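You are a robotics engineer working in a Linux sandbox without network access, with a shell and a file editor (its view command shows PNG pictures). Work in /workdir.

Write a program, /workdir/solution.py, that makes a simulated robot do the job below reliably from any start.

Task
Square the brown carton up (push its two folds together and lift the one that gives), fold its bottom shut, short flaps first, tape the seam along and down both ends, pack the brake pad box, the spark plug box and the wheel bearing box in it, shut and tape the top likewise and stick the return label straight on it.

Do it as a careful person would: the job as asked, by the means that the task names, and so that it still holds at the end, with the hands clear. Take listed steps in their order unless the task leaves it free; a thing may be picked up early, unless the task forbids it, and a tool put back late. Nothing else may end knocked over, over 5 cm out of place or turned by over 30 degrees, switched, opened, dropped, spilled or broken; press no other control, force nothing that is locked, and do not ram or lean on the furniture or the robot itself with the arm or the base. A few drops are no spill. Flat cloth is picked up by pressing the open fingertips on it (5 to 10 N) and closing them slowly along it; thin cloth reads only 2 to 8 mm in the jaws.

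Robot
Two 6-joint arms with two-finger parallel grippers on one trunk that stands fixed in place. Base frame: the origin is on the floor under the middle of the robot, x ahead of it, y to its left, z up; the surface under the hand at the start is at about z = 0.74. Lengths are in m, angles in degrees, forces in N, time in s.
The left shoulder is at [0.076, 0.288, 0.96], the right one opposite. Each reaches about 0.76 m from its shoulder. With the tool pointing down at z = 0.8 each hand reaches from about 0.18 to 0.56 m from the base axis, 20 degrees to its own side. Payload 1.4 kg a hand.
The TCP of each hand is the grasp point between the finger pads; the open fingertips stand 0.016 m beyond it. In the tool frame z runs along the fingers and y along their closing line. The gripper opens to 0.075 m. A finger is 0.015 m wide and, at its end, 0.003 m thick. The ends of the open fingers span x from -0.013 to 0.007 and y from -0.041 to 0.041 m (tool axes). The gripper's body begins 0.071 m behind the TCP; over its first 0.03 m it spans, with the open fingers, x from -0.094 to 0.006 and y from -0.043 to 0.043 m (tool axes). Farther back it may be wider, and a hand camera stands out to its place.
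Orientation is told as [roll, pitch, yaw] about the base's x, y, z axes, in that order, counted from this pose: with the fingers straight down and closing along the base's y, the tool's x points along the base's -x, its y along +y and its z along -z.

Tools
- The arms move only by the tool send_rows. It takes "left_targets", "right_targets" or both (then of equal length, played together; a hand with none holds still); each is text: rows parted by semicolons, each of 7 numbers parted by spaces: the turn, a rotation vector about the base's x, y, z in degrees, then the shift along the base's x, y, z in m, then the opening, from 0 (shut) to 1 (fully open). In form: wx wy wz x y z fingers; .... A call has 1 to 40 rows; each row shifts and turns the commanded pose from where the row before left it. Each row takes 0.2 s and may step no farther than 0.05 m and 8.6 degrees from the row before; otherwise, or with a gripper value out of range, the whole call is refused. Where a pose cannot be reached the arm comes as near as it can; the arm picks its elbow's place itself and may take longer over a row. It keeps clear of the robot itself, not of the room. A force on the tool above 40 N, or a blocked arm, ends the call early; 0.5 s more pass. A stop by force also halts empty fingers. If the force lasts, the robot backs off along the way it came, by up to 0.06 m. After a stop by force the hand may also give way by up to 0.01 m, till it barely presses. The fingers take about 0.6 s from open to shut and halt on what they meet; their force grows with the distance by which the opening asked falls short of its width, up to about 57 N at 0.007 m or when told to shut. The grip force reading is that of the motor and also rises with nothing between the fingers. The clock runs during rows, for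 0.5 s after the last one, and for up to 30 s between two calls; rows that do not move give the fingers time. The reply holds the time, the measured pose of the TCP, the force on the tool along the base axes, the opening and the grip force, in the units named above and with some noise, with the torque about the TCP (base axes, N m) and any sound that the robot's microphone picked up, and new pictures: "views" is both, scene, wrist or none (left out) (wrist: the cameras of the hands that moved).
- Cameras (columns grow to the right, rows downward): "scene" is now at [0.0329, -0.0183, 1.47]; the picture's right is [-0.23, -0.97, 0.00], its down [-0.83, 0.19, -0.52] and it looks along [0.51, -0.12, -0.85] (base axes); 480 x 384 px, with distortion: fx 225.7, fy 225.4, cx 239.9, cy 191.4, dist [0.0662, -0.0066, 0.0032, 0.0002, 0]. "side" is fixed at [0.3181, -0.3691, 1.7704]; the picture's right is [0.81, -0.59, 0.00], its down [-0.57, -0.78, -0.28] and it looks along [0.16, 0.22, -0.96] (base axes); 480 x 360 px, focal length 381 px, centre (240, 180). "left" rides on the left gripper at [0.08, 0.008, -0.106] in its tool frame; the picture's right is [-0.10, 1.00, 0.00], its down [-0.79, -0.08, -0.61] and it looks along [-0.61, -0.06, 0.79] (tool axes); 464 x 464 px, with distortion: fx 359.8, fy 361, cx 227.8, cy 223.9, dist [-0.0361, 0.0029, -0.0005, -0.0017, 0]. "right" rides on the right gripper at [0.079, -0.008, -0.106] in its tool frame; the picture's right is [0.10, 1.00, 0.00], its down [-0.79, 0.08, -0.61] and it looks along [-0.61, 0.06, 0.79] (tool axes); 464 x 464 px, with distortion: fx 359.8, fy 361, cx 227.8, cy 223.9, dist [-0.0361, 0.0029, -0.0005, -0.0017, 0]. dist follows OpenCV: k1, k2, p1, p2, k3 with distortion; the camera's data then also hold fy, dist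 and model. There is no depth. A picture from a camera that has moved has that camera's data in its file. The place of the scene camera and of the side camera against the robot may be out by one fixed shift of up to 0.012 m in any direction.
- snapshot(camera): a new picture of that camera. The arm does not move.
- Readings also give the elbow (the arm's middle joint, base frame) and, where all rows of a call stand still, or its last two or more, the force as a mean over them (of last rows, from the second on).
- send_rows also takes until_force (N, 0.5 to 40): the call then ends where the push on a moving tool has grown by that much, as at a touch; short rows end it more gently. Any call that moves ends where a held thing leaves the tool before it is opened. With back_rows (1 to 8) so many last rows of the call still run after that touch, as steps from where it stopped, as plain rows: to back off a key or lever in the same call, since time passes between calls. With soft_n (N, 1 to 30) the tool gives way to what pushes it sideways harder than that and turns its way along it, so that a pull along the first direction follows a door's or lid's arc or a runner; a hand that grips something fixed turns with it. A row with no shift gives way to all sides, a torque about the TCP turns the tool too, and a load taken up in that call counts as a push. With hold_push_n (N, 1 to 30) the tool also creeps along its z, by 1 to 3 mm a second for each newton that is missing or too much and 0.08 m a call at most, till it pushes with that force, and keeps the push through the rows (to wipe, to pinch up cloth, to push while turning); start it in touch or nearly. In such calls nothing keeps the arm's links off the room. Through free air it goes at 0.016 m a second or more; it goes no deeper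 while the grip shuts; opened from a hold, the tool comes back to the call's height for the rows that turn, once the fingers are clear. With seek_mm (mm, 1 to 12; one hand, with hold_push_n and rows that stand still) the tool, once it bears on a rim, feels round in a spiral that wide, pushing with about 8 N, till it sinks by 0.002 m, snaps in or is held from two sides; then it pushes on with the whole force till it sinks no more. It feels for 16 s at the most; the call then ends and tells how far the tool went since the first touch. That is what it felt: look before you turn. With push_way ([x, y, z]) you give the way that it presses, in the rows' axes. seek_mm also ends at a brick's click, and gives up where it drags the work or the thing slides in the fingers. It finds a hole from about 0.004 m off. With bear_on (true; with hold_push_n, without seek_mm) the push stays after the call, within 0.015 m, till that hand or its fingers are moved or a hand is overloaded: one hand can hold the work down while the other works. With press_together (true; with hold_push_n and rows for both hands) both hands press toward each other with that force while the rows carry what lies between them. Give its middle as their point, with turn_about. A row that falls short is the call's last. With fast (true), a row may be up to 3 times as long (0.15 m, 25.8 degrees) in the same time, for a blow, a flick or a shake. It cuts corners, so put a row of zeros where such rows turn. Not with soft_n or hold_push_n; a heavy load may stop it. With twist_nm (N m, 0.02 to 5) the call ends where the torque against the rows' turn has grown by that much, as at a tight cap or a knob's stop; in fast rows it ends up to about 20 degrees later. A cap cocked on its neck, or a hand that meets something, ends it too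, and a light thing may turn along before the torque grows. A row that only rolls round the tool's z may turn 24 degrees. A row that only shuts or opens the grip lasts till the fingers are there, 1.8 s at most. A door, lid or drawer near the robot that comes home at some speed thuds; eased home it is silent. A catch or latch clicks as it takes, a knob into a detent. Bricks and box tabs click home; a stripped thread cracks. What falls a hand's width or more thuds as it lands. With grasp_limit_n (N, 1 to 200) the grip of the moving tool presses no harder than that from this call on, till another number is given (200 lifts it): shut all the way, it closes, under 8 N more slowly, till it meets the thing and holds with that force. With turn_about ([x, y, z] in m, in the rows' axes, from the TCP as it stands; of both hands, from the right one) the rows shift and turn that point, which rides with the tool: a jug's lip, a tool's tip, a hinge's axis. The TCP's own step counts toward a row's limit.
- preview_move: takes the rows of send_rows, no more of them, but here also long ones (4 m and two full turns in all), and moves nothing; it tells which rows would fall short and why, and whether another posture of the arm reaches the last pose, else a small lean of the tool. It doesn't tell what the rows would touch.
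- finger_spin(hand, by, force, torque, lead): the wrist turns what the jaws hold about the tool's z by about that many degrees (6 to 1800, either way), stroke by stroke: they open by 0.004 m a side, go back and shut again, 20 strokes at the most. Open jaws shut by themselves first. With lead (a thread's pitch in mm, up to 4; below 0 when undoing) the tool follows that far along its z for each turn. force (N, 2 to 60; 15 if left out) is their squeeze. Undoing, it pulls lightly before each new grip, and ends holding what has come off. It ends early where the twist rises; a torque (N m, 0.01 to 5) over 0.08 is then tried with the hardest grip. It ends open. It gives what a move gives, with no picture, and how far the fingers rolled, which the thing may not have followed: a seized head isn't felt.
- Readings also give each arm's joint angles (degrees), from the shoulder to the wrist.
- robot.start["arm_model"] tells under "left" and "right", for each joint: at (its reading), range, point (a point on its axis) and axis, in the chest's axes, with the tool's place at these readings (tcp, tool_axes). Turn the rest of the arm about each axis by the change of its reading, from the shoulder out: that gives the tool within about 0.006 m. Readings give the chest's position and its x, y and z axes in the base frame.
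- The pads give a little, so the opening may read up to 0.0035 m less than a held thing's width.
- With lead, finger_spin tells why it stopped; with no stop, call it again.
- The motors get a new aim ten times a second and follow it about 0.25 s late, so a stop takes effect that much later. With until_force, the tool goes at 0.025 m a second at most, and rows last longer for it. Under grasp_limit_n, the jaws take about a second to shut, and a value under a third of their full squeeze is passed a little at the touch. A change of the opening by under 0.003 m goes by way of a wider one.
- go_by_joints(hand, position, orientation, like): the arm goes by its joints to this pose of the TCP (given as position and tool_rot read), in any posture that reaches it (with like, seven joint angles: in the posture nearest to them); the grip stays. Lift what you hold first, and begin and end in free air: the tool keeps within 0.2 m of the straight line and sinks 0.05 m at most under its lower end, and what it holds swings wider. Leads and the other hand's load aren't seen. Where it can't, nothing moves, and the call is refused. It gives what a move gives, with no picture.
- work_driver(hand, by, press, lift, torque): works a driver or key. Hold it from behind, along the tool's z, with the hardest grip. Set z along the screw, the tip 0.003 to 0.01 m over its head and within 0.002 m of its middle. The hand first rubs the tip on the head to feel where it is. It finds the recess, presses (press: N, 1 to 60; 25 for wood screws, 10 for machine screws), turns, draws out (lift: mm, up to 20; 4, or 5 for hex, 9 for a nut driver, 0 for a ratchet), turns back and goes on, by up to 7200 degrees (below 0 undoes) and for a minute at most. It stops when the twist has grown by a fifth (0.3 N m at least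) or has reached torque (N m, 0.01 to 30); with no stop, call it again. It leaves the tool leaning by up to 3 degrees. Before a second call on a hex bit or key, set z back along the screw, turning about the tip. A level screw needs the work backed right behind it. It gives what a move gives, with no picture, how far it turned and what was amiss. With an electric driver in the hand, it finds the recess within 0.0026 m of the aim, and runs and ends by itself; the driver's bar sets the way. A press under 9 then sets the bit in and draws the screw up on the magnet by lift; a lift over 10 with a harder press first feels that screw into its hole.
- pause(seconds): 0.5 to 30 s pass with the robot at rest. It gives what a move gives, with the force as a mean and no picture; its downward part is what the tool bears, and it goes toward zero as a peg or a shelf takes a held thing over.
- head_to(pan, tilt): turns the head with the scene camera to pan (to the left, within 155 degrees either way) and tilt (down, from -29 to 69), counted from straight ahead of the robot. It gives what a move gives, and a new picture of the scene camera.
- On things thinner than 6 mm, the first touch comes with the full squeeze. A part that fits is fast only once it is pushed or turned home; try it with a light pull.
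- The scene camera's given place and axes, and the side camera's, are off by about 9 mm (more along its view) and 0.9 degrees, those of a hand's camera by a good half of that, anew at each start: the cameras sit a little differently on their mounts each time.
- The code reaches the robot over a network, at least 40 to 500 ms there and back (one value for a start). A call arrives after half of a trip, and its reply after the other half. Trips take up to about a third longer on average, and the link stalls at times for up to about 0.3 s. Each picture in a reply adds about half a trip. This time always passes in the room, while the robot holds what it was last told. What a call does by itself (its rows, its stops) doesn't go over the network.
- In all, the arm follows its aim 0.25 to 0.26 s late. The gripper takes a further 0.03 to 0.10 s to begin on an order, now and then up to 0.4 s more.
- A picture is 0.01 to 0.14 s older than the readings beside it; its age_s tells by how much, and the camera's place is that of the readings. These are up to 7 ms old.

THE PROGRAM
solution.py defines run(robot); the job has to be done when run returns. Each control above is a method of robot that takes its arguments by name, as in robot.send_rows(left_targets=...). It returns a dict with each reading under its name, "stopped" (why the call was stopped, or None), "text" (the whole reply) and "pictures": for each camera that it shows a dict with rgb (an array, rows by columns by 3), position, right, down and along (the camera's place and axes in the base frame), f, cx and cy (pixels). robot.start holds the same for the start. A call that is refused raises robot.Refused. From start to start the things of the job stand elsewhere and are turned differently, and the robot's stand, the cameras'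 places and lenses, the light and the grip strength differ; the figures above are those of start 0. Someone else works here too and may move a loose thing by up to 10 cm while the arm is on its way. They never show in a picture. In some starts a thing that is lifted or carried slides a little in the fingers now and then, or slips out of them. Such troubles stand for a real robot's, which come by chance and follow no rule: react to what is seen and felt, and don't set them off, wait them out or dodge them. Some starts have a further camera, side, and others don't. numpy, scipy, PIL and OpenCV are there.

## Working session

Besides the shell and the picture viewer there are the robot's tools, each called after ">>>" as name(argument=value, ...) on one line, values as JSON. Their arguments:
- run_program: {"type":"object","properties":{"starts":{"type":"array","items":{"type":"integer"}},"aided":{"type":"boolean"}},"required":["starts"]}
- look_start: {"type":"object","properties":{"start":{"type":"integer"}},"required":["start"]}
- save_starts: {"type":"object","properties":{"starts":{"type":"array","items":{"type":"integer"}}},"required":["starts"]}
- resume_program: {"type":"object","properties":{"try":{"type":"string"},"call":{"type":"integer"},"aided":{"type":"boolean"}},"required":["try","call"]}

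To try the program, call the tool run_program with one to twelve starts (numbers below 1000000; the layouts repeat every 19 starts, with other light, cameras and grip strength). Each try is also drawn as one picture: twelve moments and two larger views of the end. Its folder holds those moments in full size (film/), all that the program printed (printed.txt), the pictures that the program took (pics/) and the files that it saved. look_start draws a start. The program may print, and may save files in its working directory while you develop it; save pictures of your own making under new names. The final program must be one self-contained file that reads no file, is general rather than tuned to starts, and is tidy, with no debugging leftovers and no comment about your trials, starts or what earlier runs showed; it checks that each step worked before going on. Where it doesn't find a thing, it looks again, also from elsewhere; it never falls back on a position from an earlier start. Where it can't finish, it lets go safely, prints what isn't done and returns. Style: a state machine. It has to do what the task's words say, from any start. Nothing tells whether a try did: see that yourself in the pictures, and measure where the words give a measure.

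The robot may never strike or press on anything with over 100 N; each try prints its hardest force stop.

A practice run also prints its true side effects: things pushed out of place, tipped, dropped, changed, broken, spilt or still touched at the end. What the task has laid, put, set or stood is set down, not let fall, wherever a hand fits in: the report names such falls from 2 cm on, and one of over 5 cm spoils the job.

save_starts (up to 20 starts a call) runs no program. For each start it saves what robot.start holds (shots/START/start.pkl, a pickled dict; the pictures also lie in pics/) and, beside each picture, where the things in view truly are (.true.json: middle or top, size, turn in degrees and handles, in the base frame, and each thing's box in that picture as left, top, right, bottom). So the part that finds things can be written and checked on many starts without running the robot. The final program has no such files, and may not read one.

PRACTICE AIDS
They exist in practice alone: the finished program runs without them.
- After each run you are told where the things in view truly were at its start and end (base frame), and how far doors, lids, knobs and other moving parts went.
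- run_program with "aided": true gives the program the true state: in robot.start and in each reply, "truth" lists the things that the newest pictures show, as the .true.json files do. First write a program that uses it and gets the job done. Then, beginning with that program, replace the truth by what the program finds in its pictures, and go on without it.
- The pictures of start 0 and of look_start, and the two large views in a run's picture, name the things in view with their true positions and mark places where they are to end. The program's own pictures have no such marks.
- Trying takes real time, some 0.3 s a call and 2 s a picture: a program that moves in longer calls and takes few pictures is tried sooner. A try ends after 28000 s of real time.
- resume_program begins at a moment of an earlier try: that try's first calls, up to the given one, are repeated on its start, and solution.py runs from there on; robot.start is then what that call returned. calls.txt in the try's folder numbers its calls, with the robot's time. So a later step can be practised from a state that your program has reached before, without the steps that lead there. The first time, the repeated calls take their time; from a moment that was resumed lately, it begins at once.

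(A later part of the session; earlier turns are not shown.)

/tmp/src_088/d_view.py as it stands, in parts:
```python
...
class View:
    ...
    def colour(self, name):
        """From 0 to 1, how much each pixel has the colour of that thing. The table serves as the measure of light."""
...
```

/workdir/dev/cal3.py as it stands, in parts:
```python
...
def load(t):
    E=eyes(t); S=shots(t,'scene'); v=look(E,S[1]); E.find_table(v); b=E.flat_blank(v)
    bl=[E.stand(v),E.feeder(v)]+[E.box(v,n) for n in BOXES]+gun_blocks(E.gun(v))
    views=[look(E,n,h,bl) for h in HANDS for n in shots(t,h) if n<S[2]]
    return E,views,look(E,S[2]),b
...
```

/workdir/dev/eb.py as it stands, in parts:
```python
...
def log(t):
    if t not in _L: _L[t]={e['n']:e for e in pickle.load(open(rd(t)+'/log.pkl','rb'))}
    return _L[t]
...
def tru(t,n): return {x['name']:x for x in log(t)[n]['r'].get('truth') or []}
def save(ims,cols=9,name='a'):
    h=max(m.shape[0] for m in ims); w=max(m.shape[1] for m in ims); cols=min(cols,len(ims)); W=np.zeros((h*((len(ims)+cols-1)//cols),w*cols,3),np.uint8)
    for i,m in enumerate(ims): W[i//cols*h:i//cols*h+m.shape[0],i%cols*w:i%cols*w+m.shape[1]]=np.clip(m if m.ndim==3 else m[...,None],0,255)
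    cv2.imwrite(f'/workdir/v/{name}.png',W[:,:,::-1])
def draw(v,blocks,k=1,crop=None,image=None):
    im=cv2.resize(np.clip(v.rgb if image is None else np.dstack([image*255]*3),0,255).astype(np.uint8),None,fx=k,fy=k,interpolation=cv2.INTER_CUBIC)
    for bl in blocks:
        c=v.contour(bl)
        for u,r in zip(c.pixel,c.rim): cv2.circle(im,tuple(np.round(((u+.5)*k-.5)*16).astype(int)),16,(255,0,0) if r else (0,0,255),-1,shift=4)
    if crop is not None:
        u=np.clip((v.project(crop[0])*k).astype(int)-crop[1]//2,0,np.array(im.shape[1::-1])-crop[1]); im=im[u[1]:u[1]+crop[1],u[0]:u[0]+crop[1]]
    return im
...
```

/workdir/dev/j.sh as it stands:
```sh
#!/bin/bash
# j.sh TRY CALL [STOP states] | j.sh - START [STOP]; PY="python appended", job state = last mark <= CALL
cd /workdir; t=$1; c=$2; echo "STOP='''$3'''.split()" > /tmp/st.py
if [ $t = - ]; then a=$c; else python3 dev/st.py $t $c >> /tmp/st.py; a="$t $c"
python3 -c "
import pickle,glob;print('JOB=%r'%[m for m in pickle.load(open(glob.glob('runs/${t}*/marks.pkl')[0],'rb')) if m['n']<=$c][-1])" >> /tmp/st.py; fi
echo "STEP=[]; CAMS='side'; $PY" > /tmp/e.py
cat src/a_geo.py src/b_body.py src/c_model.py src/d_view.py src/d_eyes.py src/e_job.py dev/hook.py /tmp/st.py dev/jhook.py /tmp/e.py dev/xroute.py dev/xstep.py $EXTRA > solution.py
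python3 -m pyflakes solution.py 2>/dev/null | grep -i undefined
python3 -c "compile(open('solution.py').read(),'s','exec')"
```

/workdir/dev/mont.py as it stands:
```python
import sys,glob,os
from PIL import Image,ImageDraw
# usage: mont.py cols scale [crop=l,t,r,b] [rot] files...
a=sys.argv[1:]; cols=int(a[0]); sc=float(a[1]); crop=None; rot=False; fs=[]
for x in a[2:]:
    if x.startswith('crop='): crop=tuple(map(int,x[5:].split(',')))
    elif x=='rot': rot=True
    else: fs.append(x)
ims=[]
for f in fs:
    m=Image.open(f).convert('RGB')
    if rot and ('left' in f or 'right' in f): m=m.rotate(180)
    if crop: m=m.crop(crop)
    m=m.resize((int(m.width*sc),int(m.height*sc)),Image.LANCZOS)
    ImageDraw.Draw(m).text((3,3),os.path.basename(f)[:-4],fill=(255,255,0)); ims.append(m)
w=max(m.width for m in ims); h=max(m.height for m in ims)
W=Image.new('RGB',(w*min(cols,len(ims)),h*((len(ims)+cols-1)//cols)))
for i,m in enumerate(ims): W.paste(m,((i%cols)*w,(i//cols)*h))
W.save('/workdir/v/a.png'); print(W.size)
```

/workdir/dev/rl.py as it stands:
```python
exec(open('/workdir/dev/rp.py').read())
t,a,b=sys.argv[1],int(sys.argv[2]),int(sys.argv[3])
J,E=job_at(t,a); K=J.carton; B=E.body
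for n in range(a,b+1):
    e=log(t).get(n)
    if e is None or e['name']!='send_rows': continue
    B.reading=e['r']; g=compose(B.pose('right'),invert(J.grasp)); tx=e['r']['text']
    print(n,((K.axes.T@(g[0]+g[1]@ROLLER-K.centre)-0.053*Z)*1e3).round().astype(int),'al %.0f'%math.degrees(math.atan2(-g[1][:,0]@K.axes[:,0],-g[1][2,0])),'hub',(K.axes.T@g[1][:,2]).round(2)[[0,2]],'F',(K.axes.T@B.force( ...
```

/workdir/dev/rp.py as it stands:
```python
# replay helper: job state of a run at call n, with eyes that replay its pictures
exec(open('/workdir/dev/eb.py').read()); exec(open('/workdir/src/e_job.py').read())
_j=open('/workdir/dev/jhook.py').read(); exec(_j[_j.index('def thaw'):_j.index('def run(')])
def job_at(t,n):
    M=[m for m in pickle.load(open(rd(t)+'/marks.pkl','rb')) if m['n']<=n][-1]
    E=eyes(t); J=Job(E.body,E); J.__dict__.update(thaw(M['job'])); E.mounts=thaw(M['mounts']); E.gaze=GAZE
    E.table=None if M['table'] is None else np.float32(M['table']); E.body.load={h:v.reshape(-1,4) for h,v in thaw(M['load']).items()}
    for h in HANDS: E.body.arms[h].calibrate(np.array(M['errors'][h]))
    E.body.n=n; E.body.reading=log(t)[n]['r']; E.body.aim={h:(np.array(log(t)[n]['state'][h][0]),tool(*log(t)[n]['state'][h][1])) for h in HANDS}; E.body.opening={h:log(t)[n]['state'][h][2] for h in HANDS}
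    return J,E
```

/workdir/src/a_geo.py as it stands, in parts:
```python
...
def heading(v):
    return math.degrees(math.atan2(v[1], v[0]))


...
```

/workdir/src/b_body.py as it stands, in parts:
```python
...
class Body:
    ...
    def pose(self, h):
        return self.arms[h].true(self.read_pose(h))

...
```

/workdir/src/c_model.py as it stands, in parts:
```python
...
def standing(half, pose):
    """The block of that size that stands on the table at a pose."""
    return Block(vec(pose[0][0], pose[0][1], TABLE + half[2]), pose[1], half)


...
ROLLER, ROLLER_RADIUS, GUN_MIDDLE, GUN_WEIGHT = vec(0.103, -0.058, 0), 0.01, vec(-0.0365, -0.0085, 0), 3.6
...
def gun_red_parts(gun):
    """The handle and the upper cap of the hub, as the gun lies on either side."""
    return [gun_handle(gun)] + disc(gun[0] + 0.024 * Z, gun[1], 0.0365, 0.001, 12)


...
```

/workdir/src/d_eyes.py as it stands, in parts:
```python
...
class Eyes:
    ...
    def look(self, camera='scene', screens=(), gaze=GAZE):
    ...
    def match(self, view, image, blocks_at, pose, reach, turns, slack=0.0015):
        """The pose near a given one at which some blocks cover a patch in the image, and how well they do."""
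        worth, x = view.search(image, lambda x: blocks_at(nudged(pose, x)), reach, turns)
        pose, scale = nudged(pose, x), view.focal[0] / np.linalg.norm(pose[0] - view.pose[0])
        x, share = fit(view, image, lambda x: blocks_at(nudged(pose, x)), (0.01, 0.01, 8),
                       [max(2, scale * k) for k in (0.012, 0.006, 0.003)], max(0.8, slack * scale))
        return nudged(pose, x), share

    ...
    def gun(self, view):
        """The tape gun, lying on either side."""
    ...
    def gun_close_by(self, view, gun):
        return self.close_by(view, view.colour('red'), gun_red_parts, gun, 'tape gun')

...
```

>>> resume_program(try="093_start14", call=213, aided=true)

```text
start 14: the program ran to its end; ended at 474 s after 7 calls; force stops 0; side effects: none; picture: runs/094_start14/film.png
truly, at the start (base frame, m): brown carton middle [0.46, -0.06, 0.742], turned -90.0 degrees; brake pad box middle [0.321, 0.267, 0.757], turned -93.0 degrees; brown carton inside top [0.415, -0.06, 0.828], turned -90.0 degrees; spark plug box middle [0.365, 0.119, 0.753], turned -65.0 degrees; wheel bearing box middle [0.545, 0.323, 0.752], turned 61.0 degrees; return label middle [0.585, 0.19, 0.815], turned -90.0 degrees; brown carton front bottom flap middle [0.366, -0.06, 0.742], turned to 0.0 degrees (shut 90.0, open 0.0); brown carton left bottom flap middle [0.37, -0.025, 0.749], turned to 0.0 degrees (shut 90.0, open 0.0); brown carton back bottom flap middle [0.366, -0.23, 0.752], turned to 0.0 degrees (shut 90.0, open 0.0); brown carton left wall middle [0.46, -0.025, 0.749], turned to 2.0 degrees (shut 90.0, open 0.0); brown carton back wall middle [0.46, -0.23, 0.752], turned to 178.0 degrees (shut 90.0, open 0.0); brown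 carton left top flap middle [0.55, -0.025, 0.749], turned to 0.0 degrees (shut 90.0, open 0.0); brown carton front top flap middle [0.554, -0.06, 0.742], turned to 0.0 degrees (shut 90.0, open 0.0); label feeder middle [0.611, 0.19, 0.777], turned -90.0 degrees; brown carton back top flap middle [0.554, -0.23, 0.752], turned to 0.0 degrees (shut 90.0, open 0.0)
truly, at the end (base frame, m): brown carton middle [0.341, -0.233, 0.876], turned -47.0 degrees; brake pad box middle [0.321, 0.267, 0.757], turned -93.0 degrees; brown carton inside top [0.404, -0.174, 0.921], turned -47.0 degrees; spark plug box middle [0.431, 0.181, 0.753], turned -65.0 degrees; wheel bearing box middle [0.545, 0.323, 0.752], turned 61.0 degrees; return label middle [0.585, 0.19, 0.815], turned -90.0 degrees; brown carton front bottom flap middle [0.366, -0.209, 0.953], turned to 53.2 degrees (shut 90.0, open 0.0); brown carton front top flap middle [0.34, -0.233, 0.783], turned to -0.6 degrees (shut 90.0, open 0.0); yellow filter element middle [0.02, 0.875, 0.769], turned 0.0 degrees; brown carton right bottom flap middle [0.461, -0.233, 0.921], turned to 93.4 degrees (shut 90.0, open 0.0)
truly, parts that move: brown carton front bottom flap turns from 90 (shut) to 0 (open) degrees: 0 at the start, 0 to 53.2 on the way, 53.2 at the end; brown carton left bottom flap turns from 90 (shut) to 0 (open) degrees: 0 at the start, 0 to 93.6 on the way, 93.6 at the end; brown carton back bottom flap turns from 90 (shut) to 0 (open) degrees: 0 at the start, 0 to 44.7 on the way, 44.6 at the end; brown carton left wall turns from 90 (shut) to 0 (open) degrees: 2 at the start, 2 to 90.6 on the way, 87.7 at the end; brown carton back wall turns from 90 (shut) to 0 (open) degrees: 178 at the start,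 89.4 to 178 on the way, 92.3 at the end; brown carton left top flap turns from 90 (shut) to 0 (open) degrees: 0 at the start, 0 to 0 on the way, 0 at the end; brown carton front top flap turns from 90 (shut) to 0 (open) degrees: 0 at the start, -0.7 to 0 on the way, -0.6 at the end; brown carton back top flap turns from 90 (shut) to 0 (open) degrees: 0 at the start, 0 to 1.1 on the way, 1.1 at the end
## 213 tape
Trouble in tape: a move was cut short: stopped in row 9 (right hand): the held thing left the tool; the commanded pose is now the measured one ['travel:409', 'follow:2227', 'follow:306'].
## 214 recover
   K 220 [ 405 -184] 132 [90 92 54 59] | true [ 341 -233] -47 fbf 53 rbf 93
## 220 take_gun
```

```bash
cd /workdir; PY="ROLLS=1; MAXREC=1" dev/j.sh 093 213 "turn_over"
```

```text
(no output)
```

>>> resume_program(try="093_start14", call=213, aided=true)

```text
start 14: the program ran to its end; ended at 500 s after 23 calls; force stops 0; side effects: none; picture: runs/095_start14/film.png
truly, at the start (base frame, m): brown carton middle [0.46, -0.06, 0.742], turned -90.0 degrees; brake pad box middle [0.321, 0.267, 0.757], turned -93.0 degrees; brown carton inside top [0.415, -0.06, 0.828], turned -90.0 degrees; spark plug box middle [0.365, 0.119, 0.753], turned -65.0 degrees; wheel bearing box middle [0.545, 0.323, 0.752], turned 61.0 degrees; return label middle [0.585, 0.19, 0.815], turned -90.0 degrees; brown carton front bottom flap middle [0.366, -0.06, 0.742], turned to 0.0 degrees (shut 90.0, open 0.0); brown carton left bottom flap middle [0.37, -0.025, 0.749], turned to 0.0 degrees (shut 90.0, open 0.0); brown carton back bottom flap middle [0.366, -0.23, 0.752], turned to 0.0 degrees (shut 90.0, open 0.0); brown carton left wall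 middle [0.46, -0.025, 0.749], turned to 2.0 degrees (shut 90.0, open 0.0); brown carton back wall middle [0.46, -0.23, 0.752], turned to 178.0 degrees (shut 90.0, open 0.0); brown carton left top flap middle [0.55, -0.025, 0.749], turned to 0.0 degrees (shut 90.0, open 0.0); brown carton front top flap middle [0.554, -0.06, 0.742], turned to 0.0 degrees (shut 90.0, open 0.0); label feeder middle [0.611, 0.19, 0.777], turned -90.0 degrees; brown carton back top flap middle [0.554, -0.23, 0.752], turned to 0.0 degrees (shut 90.0, open 0.0)
truly, at the end (base frame, m): brown carton middle [0.341, -0.233, 0.876], turned -47.0 degrees; brake pad box middle [0.321, 0.267, 0.757], turned -93.0 degrees; brown carton inside top [0.404, -0.174, 0.921], turned -47.0 degrees; spark plug box middle [0.431, 0.181, 0.753], turned -65.0 degrees; wheel bearing box middle [0.545, 0.323, 0.752], turned 61.0 degrees; return label middle [0.585, 0.19, 0.815], turned -90.0 degrees; brown carton front bottom flap middle [0.366, -0.209, 0.953], turned to 53.2 degrees (shut 90.0, open 0.0); brown carton front top flap middle [0.34, -0.233, 0.783], turned to -0.6 degrees (shut 90.0, open 0.0); yellow filter element middle [0.02, 0.875, 0.769], turned 0.0 degrees; brown carton right bottom flap middle [0.461, -0.233, 0.921], turned to 93.4 degrees (shut 90.0, open 0.0)
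truly, parts that move: brown carton front bottom flap turns from 90 (shut) to 0 (open) degrees: 0 at the start, 0 to 53.2 on the way, 53.2 at the end; brown carton left bottom flap turns from 90 (shut) to 0 (open) degrees: 0 at the start, 0 to 0 on the way, 0 at the end; brown carton back bottom flap turns from 90 (shut) to 0 (open) degrees: 0 at the start, 0 to 44.6 on the way, 44.6 at the end; brown carton left wall turns from 90 (shut) to 0 (open) degrees: 2 at the start, 2 to 2 on the way, 2 at the end; brown carton back wall turns from 90 (shut) to 0 (open) degrees: 178 at the start, 92.3 to 178 on the way, 92.3 at the end; brown carton left top flap turns from 90 (shut) to 0 (open) degrees: 0 at the start, 0 to 0 on the way, 0 at the end; brown carton front top flap turns from 90 (shut) to 0 (open) degrees: 0 at the start, -0.6 to 0 on the way, -0.6 at the end; brown carton back top flap turns from 90 (shut) to 0 (open) degrees: 0 at the start, 0 to 1.1 on the way, 1.1 at the end
## 213 tape
Trouble in tape: a move was cut short: stopped in row 9 (right hand): the held thing left the tool; the commanded pose is now the measured one ['travel:409', 'follow:2227', 'follow:306'].
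## 214 recover
   K 220 [ 405 -184] 132 [91 92 54 59] | true [ 341 -233] -47 fbf 53 rbf 93
## 220 take_gun
   close tape gun 0.94
Trouble in take_gun: the hand missed the handle of the tape gun ['take_gun:1761', 'move_gun:1738', 'pick_gun:1711'].
## 229 recover
   K 236 [ 405 -184] 132 [91 92 54 58] | true [ 341 -233] -47 fbf 53 rbf 93 rw 88
## 236 take_gun
```

```bash
cd /workdir; python3 dev/rl.py 095 213 230 | cut -c1-220; python3 dev/rl.py 093 213 216 | cut -c1-220; ls runs/095*/*.png; python3 dev/mont.py 2 1 runs/095*/c221_scene.png runs/095*/c223_right.png
```

```text
213 [-377   10 -146] al 85 hub [-0.04  1.  ] F [ 0 -1 -5] L [ 708 -319   68] [ 0  0 -1] 
214 [-174    2  -42] al -19 hub [0.02 0.01] F [ 0  1 -4] L [ 708 -319   68] [0 0 0] 
215 [-175    2  -42] al -20 hub [0.02 0.01] F [ 1  1 -4] L [91  3 78] [ 4  0 -2] 
runs/095_start14/c220_scene.png
runs/095_start14/c221_scene.png
runs/095_start14/c223_right.png
runs/095_start14/c236_scene.png
runs/095_start14/film.png
(960, 464)Traceback (most recent call last):
  File "/workdir/dev/rl.py", line 3, in <module>
    J,E=job_at(t,a); K=J.carton; B=E.body
        ~~~~~~^^^^^
  File "<string>", line 9, in job_at
KeyError: 213
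```

View /workdir/v/a.png

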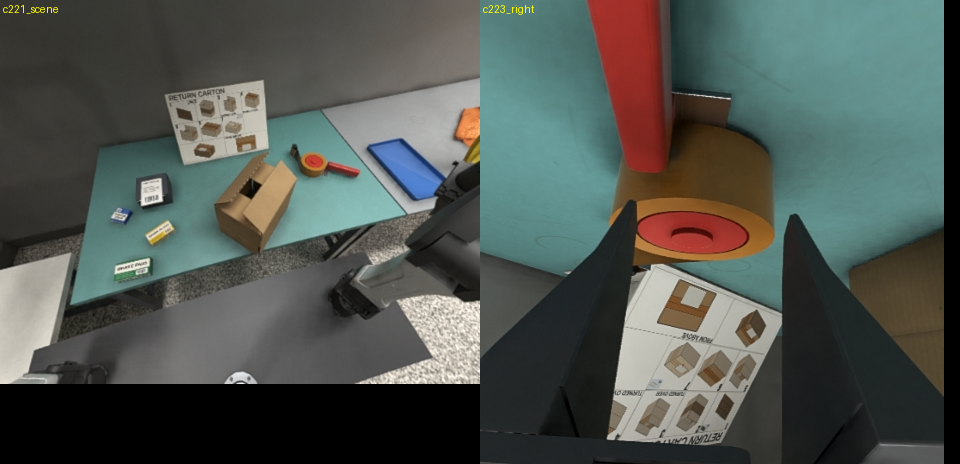

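```bash
cd /workdir; cat > /tmp/t.py <<'E'
exec(open('/workdir/dev/rp.py').read())
np.set_printoptions(precision=3,suppress=True,linewidth=150)
L=log('095')
for n in range(214,232):
    e=L[n]; r=e['r']; g=tru('095',n).get('red tape gun')
    print(n,e.get('name'),np.array(r['right_position']),r['right_tool_rot'],r['right_opening'],np.round(r['right_ft_force']),g and (g['centre'],g['yaw'],g.get('tilt')))
print(tru('095',221)['red tape gun'])
J,E=job_at('095',220); v=look(E,221); g=E.gun(v); print(g)
print(J.gun_home)
E
python3 /tmp/t.py; grep -n "" runs/095*/calls.txt | sed -n 254,256p | cut -c1-300
```

```text
214 send_rows [ 0.587 -0.549  1.008] [47.2, 10.7, -94.1] 0.0 [-0.  0. -1.] ([0.566, -0.533, 0.769], 51.0, 0)
215 send_rows [ 0.587 -0.55   1.007] [46.8, 11.7, -95.1] 0.0 [-2.  1.  0.] ([0.566, -0.533, 0.769], 51.0, 0)
216 send_rows [ 0.587 -0.55   1.007] [46.8, 11.7, -95.1] 0.0 [-1.  1.  1.] ([0.566, -0.533, 0.769], 51.0, 0)
217 send_rows [ 0.181 -0.556  1.009] [0.2, -17.6, -58.7] 0.0 [ 1. -1.  1.] None
218 go_by_joints [ 0.181 -0.556  1.009] [0.0, -17.5, -58.5] 0.0 [ 1. -1.  2.] None
219 go_by_joints [ 0.179 -0.552  1.018] [0.0, -16.7, -56.2] 0.0 [-0. -0. -2.] None
220 snapshot [ 0.179 -0.552  1.018] [0.0, -16.7, -56.2] 0.0 [-0. -0. -2.] None
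221 snapshot [ 0.179 -0.552  1.018] [0.0, -16.7, -56.2] 0.0 [-0. -0. -2.] None
222 send_rows [ 0.508 -0.583  0.843] [-3.0, -30.5, 53.7] 0.056 [1. 0. 0.] ([0.566, -0.533, 0.769], 51.0, 0)
223 snapshot [ 0.508 -0.583  0.843] [-3.0, -30.5, 53.7] 0.056 [1. 0. 0.] ([0.566, -0.533, 0.769], 51.0, 0)
224 send_rows [ 0.521 -0.574  0.829] [-3.7, -30.8, 55.4] 0.056 [-1.  2.  0.] ([0.566, -0.533, 0.769], 51.0, 0)
225 send_rows [ 0.526 -0.576  0.807] [-3.6, -31.2, 54.9] 0.056 [-2.  2.  1.] ([0.566, -0.533, 0.769], 51.0, 0)
226 send_rows [ 0.526 -0.576  0.805] [-4.7, -31.8, 55.1] 0.0556 [-1. -3. 10.] ([0.566, -0.534, 0.769], 51.0, 0)
227 send_rows [ 0.524 -0.575  0.801] [-9.8, -32.7, 57.6] 0.0556 [-5. -1. 18.] ([0.566, -0.534, 0.769], 51.0, 0)
228 send_rows [ 0.52  -0.573  0.797] [-16.9, -31.6, 62.3] 0.0562 [-3. -2. 19.] ([0.566, -0.533, 0.769], 51.0, 0)
229 send_rows [ 0.533 -0.58   0.802] [-21.8, -31.2, 65.5] 0.0 [ 1. -3. 16.] ([0.568, -0.53, 0.769], 53.0, 0)
230 send_rows [ 0.536 -0.582  0.809] [-23.4, -31.2, 66.5] 0.0 [-1.  2.  1.] ([0.568, -0.53, 0.769], 53.0, 0)
231 send_rows [ 0.522 -0.589  0.966] [-23.2, -30.8, 66.1] 0.0 [-2.  3. -0.] ([0.568, -0.53, 0.769], 53.0, 0)Traceback (most recent call last):
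  File "/tmp/t.py", line 7, in <module>
    print(tru('095',221)['red tape gun'])
          ~~~~~~~~~~~~~~^^^^^^^^^^^^^^^^
KeyError: 'red tape gun'
```

```bash
cd /workdir; cat > /tmp/t.py <<'E'
exec(open('/workdir/dev/rp.py').read())
np.set_printoptions(precision=3,suppress=True,linewidth=150)
print(tru('095',223)['red tape gun'])
J,E=job_at('095',220); v=look(E,221); g=E.gun(v); print(g[0],heading(g[1][:,0]),g[1][2,2])
v=look(E,223,'right'); g2=E.gun_close_by(v,g); print(g2[0],heading(g2[1][:,0]),g2[0]+g2[1]@GUN_MIDDLE)
ims=[draw(v,[gun_red_parts(g2)])]
for n in (223,224,225,226):
    look(E,223,'right'); E.body.reading=log('095')[n]['r']; p,R=E.body.pose('right'); print(n,g2[1].T@(p-g2[0]), g2[1].T@(np.array(log('095')[n]['state']['right'][0])-g2[0]))
J,E=job_at('093',187); v=look(E,188); g=E.gun(v); v=look(E,190,'right'); g2=E.gun_close_by(v,g); ims.append(draw(v,[gun_red_parts(g2)]))
save([cv2.resize(m,None,fx=.8,fy=.8,interpolation=cv2.INTER_AREA) for m in ims])
E
python3 /tmp/t.py
```

```text
{'name': 'red tape gun', 'centre': [0.566, -0.533, 0.769], 'size': [0.307, 0.125, 0.058], 'yaw': 51.0, 'tilt': 0, 'foot_top_z': [0.74, 0.798], 'handles': [[0.52, -0.617, 0.769]]}
[ 0.573 -0.511  0.769] 49.89995477925701 0.9999999999999998
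   close tape gun 0.94
[ 0.573 -0.513  0.769] 49.02826943593161 [ 0.555 -0.546  0.769]
223 [-0.109  0.008  0.069] [-0.107  0.007  0.059]
224 [-0.094  0.004  0.054] [-0.092  0.002  0.045]
225 [-0.093 -0.001  0.033] [-0.09  -0.001  0.025]
226 [-0.093 -0.     0.031] [-0.09   0.003 -0.   ]
   close tape gun 0.99
```

View /workdir/v/a.png

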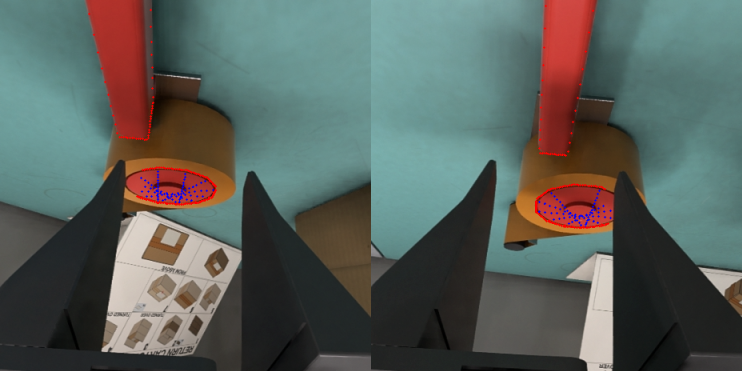

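```bash
cd /workdir; PY="ROLLS=1; MAXREC=0" dev/j.sh 085 175 "turn_over"
```

```text
(no output)
```

>>> resume_program(try="085_start14", call=175, aided=true)

```text
start 14: the program ran to its end; ended at 478 s after 45 calls; force stops 0; side effects: none; picture: runs/096_start14/film.png
truly, at the start (base frame, m): brown carton middle [0.46, -0.06, 0.742], turned -90.0 degrees; brake pad box middle [0.321, 0.267, 0.757], turned -93.0 degrees; brown carton inside top [0.415, -0.06, 0.828], turned -90.0 degrees; spark plug box middle [0.365, 0.119, 0.753], turned -65.0 degrees; wheel bearing box middle [0.545, 0.323, 0.752], turned 61.0 degrees; return label middle [0.585, 0.19, 0.815], turned -90.0 degrees; brown carton front bottom flap middle [0.366, -0.06, 0.742], turned to 0.0 degrees (shut 90.0, open 0.0); brown carton left bottom flap middle [0.37, -0.025, 0.749], turned to 0.0 degrees (shut 90.0, open 0.0); brown carton back bottom flap middle [0.366, -0.23, 0.752], turned to 0.0 degrees (shut 90.0, open 0.0); brown carton left wall middle [0.46, -0.025, 0.749], turned to 2.0 degrees (shut 90.0, open 0.0); brown carton back wall middle [0.46, -0.23, 0.752], turned to 178.0 degrees (shut 90.0, open 0.0); brown carton left top flap middle [0.55, -0.025, 0.749], turned to 0.0 degrees (shut 90.0, open 0.0); brown carton front top flap middle [0.554, -0.06, 0.742], turned to 0.0 degrees (shut 90.0, open 0.0); label feeder middle [0.611, 0.19, 0.777], turned -90.0 degrees; brown carton back top flap middle [0.554, -0.23, 0.752], turned to 0.0 degrees (shut 90.0, open 0.0)
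truly, at the end (base frame, m): brown carton middle [0.339, -0.232, 0.876], turned -48.0 degrees; brake pad box middle [0.321, 0.267, 0.757], turned -93.0 degrees; brown carton inside top [0.403, -0.173, 0.921], turned -48.0 degrees; spark plug box middle [0.431, 0.181, 0.753], turned -65.0 degrees; wheel bearing box middle [0.545, 0.323, 0.752], turned 61.0 degrees; return label middle [0.585, 0.19, 0.815], turned -90.0 degrees; brown carton front bottom flap middle [0.365, -0.208, 0.953], turned to 53.2 degrees (shut 90.0, open 0.0); brown carton front top flap middle [0.339, -0.232, 0.783], turned to -0.7 degrees (shut 90.0, open 0.0); yellow filter element middle [0.02, 0.875, 0.769], turned 0.0 degrees; brown carton right bottom flap middle [0.46, -0.233, 0.921], turned to 93.4 degrees (shut 90.0, open 0.0)
truly, parts that move: brown carton front bottom flap turns from 90 (shut) to 0 (open) degrees: 0 at the start, 0 to 53.2 on the way, 53.2 at the end; brown carton left bottom flap turns from 90 (shut) to 0 (open) degrees: 0 at the start, 0 to 93.6 on the way, 93.6 at the end; brown carton back bottom flap turns from 90 (shut) to 0 (open) degrees: 0 at the start, 0 to 44.7 on the way, 44.7 at the end; brown carton left wall turns from 90 (shut) to 0 (open) degrees: 2 at the start, 2 to 90.6 on the way, 87.7 at the end; brown carton back wall turns from 90 (shut) to 0 (open) degrees: 178 at the start, 89.4 to 178 on the way, 92.3 at the end; brown carton left top flap turns from 90 (shut) to 0 (open) degrees: 0 at the start, 0 to 0 on the way, 0 at the end; brown carton front top flap turns from 90 (shut) to 0 (open) degrees: 0 at the start, -0.7 to 0 on the way, -0.7 at the end; brown carton back top flap turns from 90 (shut) to 0 (open) degrees: 0 at the start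, 0 to 1.1 on the way, 1.1 at the end
## 175 take_gun
   clasp 0.8 [(array([-0.91, -0.  , -0.42]), 0.65), (array([ 0.57, -0.77, -0.28]), 0)] [0. 0. 0.]
   K 187 [ 404 -184] 132 [91 92 55 59] | true [ 339 -232] -48 fbf 53 rbf 93
   close tape gun 0.94
   in hand [ 0.0084 -0.0002 -1.2447 -1.2119] 0.87
   close tape gun 0.93
## 213 tape
>214 thud Trouble in tape: a move was cut short: stopped in row 31 (right hand): the held thing left the tool; the commanded pose is now the measured one ['travel:409', 'follow:2227', 'follow:306'].
## 214 recover
Trouble in recover: the tape gun is not seen ['see_carton:1320', 'overview:1311', 'gun:1094'].
```

```bash
cd /workdir; ls runs/096*/*.png runs/096*/film; grep -h "left the tool" runs/*/printed.txt | wc -l; for d in runs/0*; do grep -o "stopped in row [0-9]* ([a-z]* hand): the held thing left" $d/printed.txt | sed "s|^|$d |"; done; python3 dev/mont.py 2 1 runs/096*/c220_scene.png $(ls runs/096*/film/* | tail -1)
```

```text
runs/096_start14/c178_scene.png
runs/096_start14/c187_scene.png
runs/096_start14/c188_scene.png
runs/096_start14/c190_right.png
runs/096_start14/c199_right.png
runs/096_start14/c204_scene.png
runs/096_start14/c206_right.png
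runs/096_start14/c220_scene.png
runs/096_start14/film.png

runs/096_start14/film:
00_400s.png
01_400s.png
02_400s.png
03_410s.png
04_428s.png
05_429s.png
06_429s.png
07_451s.png
08_475s.png
09_477s.png
10_477s.png
11_478s.png
9
runs/053_start14 stopped in row 2 (right hand): the held thing left
runs/057_start14 stopped in row 24 (right hand): the held thing left
runs/066_start14 stopped in row 16 (right hand): the held thing left
runs/067_start7 stopped in row 20 (right hand): the held thing left
runs/068_start14 stopped in row 37 (right hand): the held thing left
runs/088_start14 stopped in row 1 (right hand): the held thing left
runs/094_start14 stopped in row 9 (right hand): the held thing left
runs/095_start14 stopped in row 9 (right hand): the held thing left
runs/096_start14 stopped in row 31 (right hand): the held thing left
(1280, 400)
```

View /workdir/v/a.png

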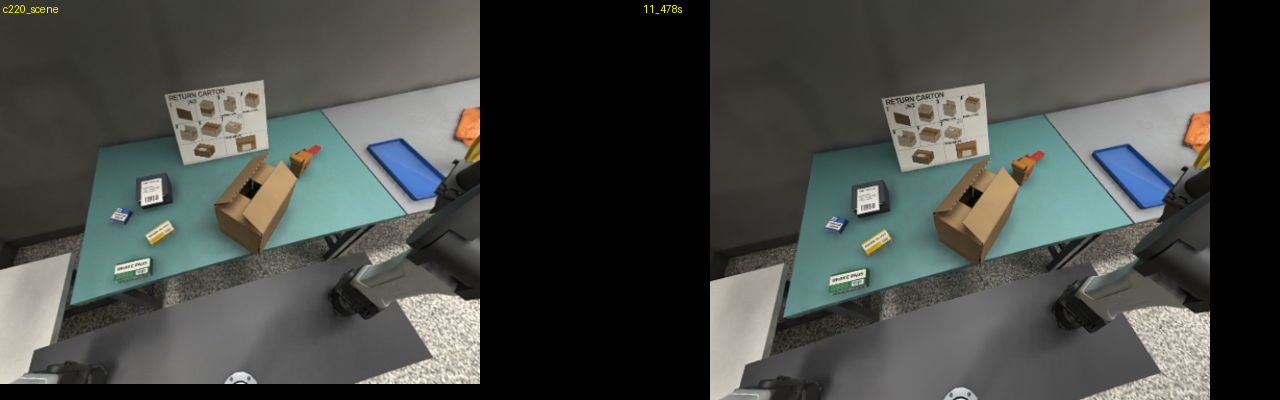

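```bash
cd /workdir; cat > /tmp/t.py <<'E'
import glob,pickle,re,numpy as np,collections
S=collections.defaultdict(lambda:[0,0,0,0,0])
for d in sorted(glob.glob('runs/0*')):
    try: L=pickle.load(open(d+'/log.pkl','rb'))
    except Exception: continue
    st=d.split('start')[1]; prev=None; line=[]; T=D=0; picks=0; was=False
    for e in L:
        r=e['r']
        if 'right_opening' not in r: continue
        held=prev is not None and 0.018<prev['right_opening']<0.026 and prev.get('right_gripper_force',0)>20
        if held and not was: picks+=1
        was=held
        if held:
            dt=r['t']-prev['t']; dd=np.linalg.norm(np.subtract(r['right_position'],prev['right_position'])); T+=dt; D+=dd
            if 'left the tool' in str(r.get('stopped')): line.append('SLIP@%d t=%.0f(dt %.1f) d=%.2f pick %d'%(e['n'],T,dt,D,picks)); S[st][3]+=1
        prev=r
    if T>0: print(d[5:],'picks',picks,'T %.0f D %.2f'%(T,D),*line); S[st][0]+=T; S[st][1]+=D; S[st][2]+=picks; S[st][4]+=1
print({k:np.round(v,1).tolist() for k,v in S.items()})
E
python3 /tmp/t.py
```

```text
013_start14 picks 1 T 11 D 0.28
014_start14 picks 1 T 11 D 0.21
015_start14 picks 1 T 21 D 0.25
016_start14 picks 1 T 26 D 0.31
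017_start14 picks 1 T 28 D 0.71
018_start14 picks 1 T 20 D 0.37
033_start14 picks 2 T 24 D 0.51
034_start14 picks 1 T 13 D 0.10
035_start14 picks 1 T 22 D 0.24
036_start14 picks 1 T 12 D 0.23
037_start14 picks 1 T 25 D 0.35
038_start14 picks 1 T 35 D 0.59
039_start14 picks 1 T 4 D 0.08
040_start14 picks 1 T 5 D 0.00
053_start14 picks 1 T 4 D 0.15
054_start14 picks 1 T 9 D 0.11
055_start14 picks 1 T 1 D 0.04
056_start14 picks 2 T 52 D 0.97
058_start14 picks 1 T 100 D 1.61
064_start14 picks 1 T 66 D 1.02
066_start14 picks 1 T 7 D 0.45 SLIP@469 t=7(dt 4.6) d=0.45 pick 1
067_start0 picks 2 T 67 D 2.56
067_start13 picks 2 T 90 D 2.31
067_start2 picks 2 T 74 D 2.70
067_start7 picks 2 T 62 D 2.28 SLIP@54 t=62(dt 5.6) d=2.28 pick 2
068_start14 picks 1 T 88 D 1.56 SLIP@522 t=88(dt 9.0) d=1.56 pick 1
069_start14 picks 1 T 4 D 0.04
070_start14 picks 1 T 4 D 0.05
088_start14 picks 4 T 290 D 6.00
093_start14 picks 2 T 66 D 1.33
096_start14 picks 2 T 16 D 0.49 SLIP@214 t=16(dt 7.5) d=0.49 pick 2
{'14': [964.1, 18.1, 34.0, 3.0, 27.0], '0': [66.9, 2.6, 2.0, 0.0, 1.0], '13': [89.5, 2.3, 2.0, 0.0, 1.0], '2': [73.7, 2.7, 2.0, 0.0, 1.0], '7': [61.8, 2.3, 2.0, 1.0, 1.0]}
```

```bash
cd /workdir; PY="MAXREC=2" dev/j.sh - 0 "done"
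```

```text
(no output)
```

>>> run_program(starts=[0,3,13], aided=true)

```text
start 0: the program ran to its end; ended at 362 s after 177 calls; force stops 0; side effects: none; picture: runs/097_start0/film.png
truly, at the start (base frame, m): brown carton middle [0.495, -0.277, 0.742], turned -108.0 degrees; brake pad box middle [0.385, -0.037, 0.757], turned -60.0 degrees; brown carton inside top [0.453, -0.263, 0.828], turned -108.0 degrees; spark plug box middle [0.503, 0.131, 0.753], turned -38.0 degrees; wheel bearing box middle [0.38, 0.076, 0.752], turned 166.0 degrees; return label middle [0.585, -0.01, 0.815], turned -90.0 degrees; brown carton front bottom flap middle [0.406, -0.248, 0.742], turned to 0.0 degrees (shut 90.0, open 0.0); brown carton left bottom flap middle [0.421, -0.215, 0.749], turned to 0.0 degrees (shut 90.0, open 0.0); brown carton back bottom flap middle [0.353, -0.409, 0.752], turned to 0.0 degrees (shut 90.0, open 0.0); brown carton left wall middle [0.506, -0.244, 0.749], turned to 2.0 degrees (shut 90.0, open 0.0); brown carton back wall middle [0.442, -0.438, 0.752], turned to 178.0 degrees (shut 90.0, open 0.0); label feeder middle [0.611, -0.01, 0.777], turned -90.0 degrees; brown carton left top flap middle [0.591, -0.272, 0.749], turned to 0.0 degrees (shut 90.0, open 0.0); brown carton front top flap middle [0.584, -0.307, 0.742], turned to 0.0 degrees (shut 90.0, open 0.0); brown carton back top flap middle [0.531, -0.468, 0.752], turned to 0.0 degrees (shut 90.0, open 0.0)
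truly, at the end (base frame, m): brown carton middle [0.425, -0.163, 0.742], turned -101.0 degrees; brake pad box middle [0.419, 0.185, 0.757], turned -77.0 degrees; brown carton inside top [0.382, -0.155, 0.828], turned -101.0 degrees; spark plug box middle [0.496, 0.184, 0.753], turned -37.0 degrees; wheel bearing box middle [0.351, 0.176, 0.752], turned -163.0 degrees; return label middle [0.585, -0.01, 0.815], turned -90.0 degrees; brown carton back bottom flap middle [0.301, -0.312, 0.752], turned to 0.0 degrees (shut 90.0, open 0.0); brown carton right wall middle [0.387, -0.365, 0.745], turned to 2.0 degrees (shut 90.0, open 0.0); brown carton back wall middle [0.393, -0.33, 0.752], turned to 178.0 degrees (shut 90.0, open 0.0); red tape gun middle [0.484, -0.681, 0.769], turned 10.0 degrees; brown carton back top flap middle [0.485, -0.348, 0.752], turned to 0.0 degrees (shut 90.0, open 0.0)
truly, parts that move: brown carton front bottom flap turns from 90 (shut) to 0 (open) degrees: 0 at the start, 0 to 0.1 on the way, 0 at the end; brown carton left bottom flap turns from 90 (shut) to 0 (open) degrees: 0 at the start, 0 to 0.3 on the way, 0.3 at the end; brown carton back bottom flap turns from 90 (shut) to 0 (open) degrees: 0 at the start, 0 to 0 on the way, 0 at the end; brown carton left wall turns from 90 (shut) to 0 (open) degrees: 2 at the start, 2 to 2 on the way, 2 at the end; brown carton back wall turns from 90 (shut) to 0 (open) degrees: 178 at the start, 178 to 178 on the way, 178 at the end; brown carton left top flap turns from 90 (shut) to 0 (open) degrees: 0 at the start, -0.1 to 0.3 on the way, 0.1 at the end; brown carton front top flap turns from 90 (shut) to 0 (open) degrees: 0 at the start, 0 to 0.1 on the way, 0 at the end; brown carton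 back top flap turns from 90 (shut) to 0 (open) degrees: 0 at the start, 0 to 0 on the way, 0 at the end
## 0 survey
   calibrated 16 1.0 2.2 0 [-0.008  0.001 -2.028  0.422] [ 1.1 -0.5  2.3 -0.2  0.1  1.3] [-3.6 -2.5 12.5 -0.1  0.3 -0.1] [ 1.2  4.1 -4.3  0.3  0.1  0.1] [-1.5  0.5  0.6 -0.7 -0.5 -1.5] [-0.2  0.6 -0.1  3.4 -1.9  1.7]
   vs|feeder [-15 -11] -1|spark [-13 -13] 0|brake [-10 -10] -2|bearing [-10  -9] -1|gun [-17  -9] 1|blank [-15 -10] 0
## 42 clear
   close spark box 0.87
   close brake box 0.52
Trouble in clear: the brake box is not where it was ['pick_box:1919', 'box_close_by:1132', 'close_by:1128'].
## 66 recover
## 72 clear
   close brake box 0.8
   close bearing box 0.98
## 114 straighten

start 3: the program ran to its end; ended at 110 s after 66 calls; force stops 0; side effects: none; picture: runs/097_start3/film.png
truly, at the start (base frame, m): brown carton middle [0.46, -0.21, 0.742], turned -90.0 degrees; brake pad box middle [0.412, 0.026, 0.757], turned -8.0 degrees; brown carton inside top [0.415, -0.21, 0.828], turned -90.0 degrees; spark plug box middle [0.346, 0.133, 0.753], turned 139.0 degrees; wheel bearing box middle [0.501, 0.193, 0.752], turned 81.0 degrees; return label middle [0.585, 0.04, 0.815], turned -90.0 degrees; brown carton front bottom flap middle [0.366, -0.21, 0.742], turned to 0.0 degrees (shut 90.0, open 0.0); brown carton left bottom flap middle [0.37, -0.175, 0.749], turned to 0.0 degrees (shut 90.0, open 0.0); brown carton back bottom flap middle [0.366, -0.38, 0.752], turned to 0.0 degrees (shut 90.0, open 0.0); brown carton left wall middle [0.46, -0.175, 0.749], turned to 2.0 degrees (shut 90.0, open 0.0); brown carton back wall middle [0.46, -0.38, 0.752], turned to 178.0 degrees (shut 90.0, open 0.0); brown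 carton front top flap middle [0.554, -0.21, 0.742], turned to 0.0 degrees (shut 90.0, open 0.0); brown carton left top flap middle [0.55, -0.175, 0.749], turned to 0.0 degrees (shut 90.0, open 0.0); brown carton back top flap middle [0.554, -0.38, 0.752], turned to 0.0 degrees (shut 90.0, open 0.0); red tape gun middle [0.484, -0.631, 0.769], turned 10.0 degrees; label feeder middle [0.611, 0.04, 0.777], turned -90.0 degrees
truly, at the end (base frame, m): brown carton middle [0.46, -0.21, 0.742], turned -90.0 degrees; brake pad box middle [0.412, 0.026, 0.757], turned -8.0 degrees; brown carton inside top [0.415, -0.21, 0.828], turned -90.0 degrees; spark plug box middle [0.346, 0.133, 0.753], turned 139.0 degrees; wheel bearing box middle [0.501, 0.193, 0.752], turned 81.0 degrees; return label middle [0.585, 0.04, 0.815], turned -90.0 degrees; brown carton back bottom flap middle [0.366, -0.38, 0.752], turned to 0.0 degrees (shut 90.0, open 0.0); red tape gun middle [0.484, -0.631, 0.769], turned 10.0 degrees; brown carton back wall middle [0.46, -0.38, 0.752], turned to 178.0 degrees (shut 90.0, open 0.0)
truly, parts that move: brown carton front bottom flap turns from 90 (shut) to 0 (open) degrees: 0 at the start, 0 to 0 on the way, 0 at the end; brown carton left bottom flap turns from 90 (shut) to 0 (open) degrees: 0 at the start, 0 to 0 on the way, 0 at the end; brown carton back bottom flap turns from 90 (shut) to 0 (open) degrees: 0 at the start, 0 to 0 on the way, 0 at the end; brown carton left wall turns from 90 (shut) to 0 (open) degrees: 2 at the start, 2 to 2 on the way, 2 at the end; brown carton back wall turns from 90 (shut) to 0 (open) degrees: 178 at the start, 178 to 178 on the way, 178 at the end; brown carton front top flap turns from 90 (shut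) to 0 (open) degrees: 0 at the start, 0 to 0 on the way, 0 at the end; brown carton left top flap turns from 90 (shut) to 0 (open) degrees: 0 at the start, 0 to 0 on the way, 0 at the end; brown carton back top flap turns from 90 (shut) to 0 (open) degrees: 0 at the start, 0 to 0 on the way, 0 at the end
## 0 survey
   calibrated 16 1.0 1.8 0 [ 0.003 -0.001  1.635  0.811] [-0.8 -1.5 -0.7 -0.   0.  -1.1] [ 2.5 -6.2  9.2 -0.9 -0.1 -0.1] [-3.9 -5.1  8.2 -0.1  0.4 -0.3] [ 0.8  1.1  0.5  0.7  1.5 -3. ] [ 1.4  0.1  0.  -0.9  0.1 -0.3]
   vs|feeder [0 7] 0|spark [3 6] 3|brake [4 8] 4|bearing [4 4] 1|gun [ 4 12] -0|blank [3 8] 1
## 42 clear
   close brake box 0.49
Trouble in clear: the brake box is not where it was ['pick_box:1919', 'box_close_by:1132', 'close_by:1128'].
## 44 recover
## 50 clear
   close brake box 0.5
Trouble in clear: the brake box is not where it was ['pick_box:1919', 'box_close_by:1132', 'close_by:1128'].
## 52 recover
## 58 clear
   close brake box 0.49
Trouble in clear: the brake box is not where it was ['pick_box:1919', 'box_close_by:1132', 'close_by:1128'].
## 60 recover
## 66 clear

start 13: the program ran to its end; ended at 180 s after 107 calls; force stops 0; side effects: none; picture: runs/097_start13/film.png
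truly, at the start (base frame, m): brown carton middle [0.474, -0.173, 0.742], turned -99.0 degrees; brake pad box middle [0.399, 0.035, 0.757], turned -98.0 degrees; brown carton inside top [0.429, -0.166, 0.828], turned -99.0 degrees; spark plug box middle [0.55, 0.027, 0.753], turned 85.0 degrees; wheel bearing box middle [0.519, 0.185, 0.752], turned 89.0 degrees; return label middle [0.656, 0.124, 0.815], turned -106.0 degrees; brown carton front bottom flap middle [0.381, -0.159, 0.742], turned to 0.0 degrees (shut 90.0, open 0.0); brown carton left bottom flap middle [0.39, -0.125, 0.749], turned to 0.0 degrees (shut 90.0, open 0.0); brown carton back bottom flap middle [0.355, -0.327, 0.752], turned to 0.0 degrees (shut 90.0, open 0.0); brown carton left wall middle [0.479, -0.138, 0.749], turned to 2.0 degrees (shut 90.0, open 0.0); brown carton back wall middle [0.448, -0.341, 0.752], turned to 178.0 degrees (shut 90.0, open 0.0); brown carton left top flap middle [0.568, -0.152, 0.749], turned to 0.0 degrees (shut 90.0, open 0.0); brown carton front top flap middle [0.566, -0.187, 0.742], turned to 0.0 degrees (shut 90.0, open 0.0); brown carton back top flap middle [0.54, -0.355, 0.752], turned to 0.0 degrees (shut 90.0, open 0.0); yellow filter element middle [0.07, 0.775, 0.769], turned 0.0 degrees
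truly, at the end (base frame, m): brown carton middle [0.474, -0.173, 0.742], turned -99.0 degrees; brake pad box middle [0.445, 0.294, 0.757], turned -98.0 degrees; brown carton inside top [0.429, -0.166, 0.828], turned -99.0 degrees; spark plug box middle [0.419, 0.166, 0.753], turned 85.0 degrees; wheel bearing box middle [0.519, 0.185, 0.752], turned 89.0 degrees; return label middle [0.656, 0.124, 0.815], turned -106.0 degrees; brown carton right bottom flap middle [0.354, -0.362, 0.745], turned to -0.0 degrees (shut 90.0, open 0.0); brown carton back bottom flap middle [0.355, -0.327, 0.752], turned to 0.0 degrees (shut 90.0, open 0.0); red tape gun middle [0.507, -0.579, 0.769], turned 11.0 degrees; brown carton back wall middle [0.448, -0.341, 0.752], turned to 178.0 degrees (shut 90.0, open 0.0)
truly, parts that move: brown carton front bottom flap turns from 90 (shut) to 0 (open) degrees: 0 at the start, 0 to 0 on the way, 0 at the end; brown carton left bottom flap turns from 90 (shut) to 0 (open) degrees: 0 at the start, 0 to 0 on the way, 0 at the end; brown carton back bottom flap turns from 90 (shut) to 0 (open) degrees: 0 at the start, 0 to 0 on the way, 0 at the end; brown carton left wall turns from 90 (shut) to 0 (open) degrees: 2 at the start, 2 to 2 on the way, 2 at the end; brown carton back wall turns from 90 (shut) to 0 (open) degrees: 178 at the start, 178 to 178 on the way, 178 at the end; brown carton left top flap turns from 90 (shut) to 0 (open) degrees: 0 at the start, 0 to 0 on the way, 0 at the end; brown carton front top flap turns from 90 (shut) to 0 (open) degrees: 0 at the start, 0 to 0 on the way, 0 at the end; brown carton back top flap turns from 90 (shut) to 0 (open) degrees: 0 at the start, 0 to 0 on the way, 0 at the end
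## 0 survey
   calibrated 16 1.0 2.4 0 [0.001 0.006 0.789 0.456] [-1.8 -2.   7.6 -0.2 -0.2 -0.4] [-5.5  0.6 -0.5 -0.2  0.2 -0.1] [ 0.7  2.   0.4 -0.1  0.4 -0.4] [ 0.3  0.6  0.4 -0.  -0.9 -4.3] [ 0.1  0.   0.4 -0.1  0.8 -0.6]
   vs|spark [-1 -1] -1|brake [6 0] -7|bearing [ 2 -1] 3|gun [-5  8] -1|blank [-4  1] 0
## 42 clear
   close spark box 0.71
   close brake box 0.56
Trouble in clear: the brake box is not where it was ['pick_box:1919', 'box_close_by:1132', 'close_by:1128'].
## 66 recover
## 72 clear
   close brake box 0.54
Trouble in clear: the brake box is not where it was ['pick_box:1919', 'box_close_by:1132', 'close_by:1128'].
## 74 recover
## 80 clear
   close brake box 0.73
Trouble in clear: the brake box is not seen ['clear:1511', 'overview:1309', 'box:1103'].
## 101 recover
Trouble in recover: the brake box is not seen ['see_blank:1316', 'overview:1309', 'box:1103'].
```

```bash
cd /workdir; cat > /tmp/t.py <<'E'
exec(open('/workdir/dev/rp.py').read())
np.set_printoptions(precision=3,suppress=True,linewidth=150)
ims=[];im2=[]
for t,n0,n in (('097_start3',42,44),('097_start13',72,74),('097_start0',72,74)):
    J,E=job_at(t,n0); v=look(E,n,'left'); b=J.things['brake']; print(tru(t,n).get('brake pad box'))
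    image=1-v.colour('table')
    pose,share=E.match(v,image,lambda pose:[standing(b.half,pose)],b[:2],0.035,range(-12,13,6),0.001); print(share)
    ims.append(draw(v,[[standing(b.half,pose)]],crop=(b.centre,300))); im2.append(draw(v,[],crop=(b.centre,300),image=image))
save(ims+im2,3)
E
python3 /tmp/t.py
```

```text
{'name': 'brake pad box', 'centre': [0.412, 0.026, 0.757], 'size': [0.105, 0.054, 0.034], 'yaw': -8.0, 'tilt': 0, 'foot_top_z': [0.74, 0.774]}
0.4880952380952381
{'name': 'brake pad box', 'centre': [0.399, 0.036, 0.757], 'size': [0.105, 0.054, 0.034], 'yaw': -98.0, 'tilt': 0, 'foot_top_z': [0.74, 0.774]}
0.5357142857142857
{'name': 'brake pad box', 'centre': [0.385, -0.037, 0.757], 'size': [0.105, 0.054, 0.034], 'yaw': -60.0, 'tilt': 0, 'foot_top_z': [0.74, 0.774]}
0.7976190476190477
```

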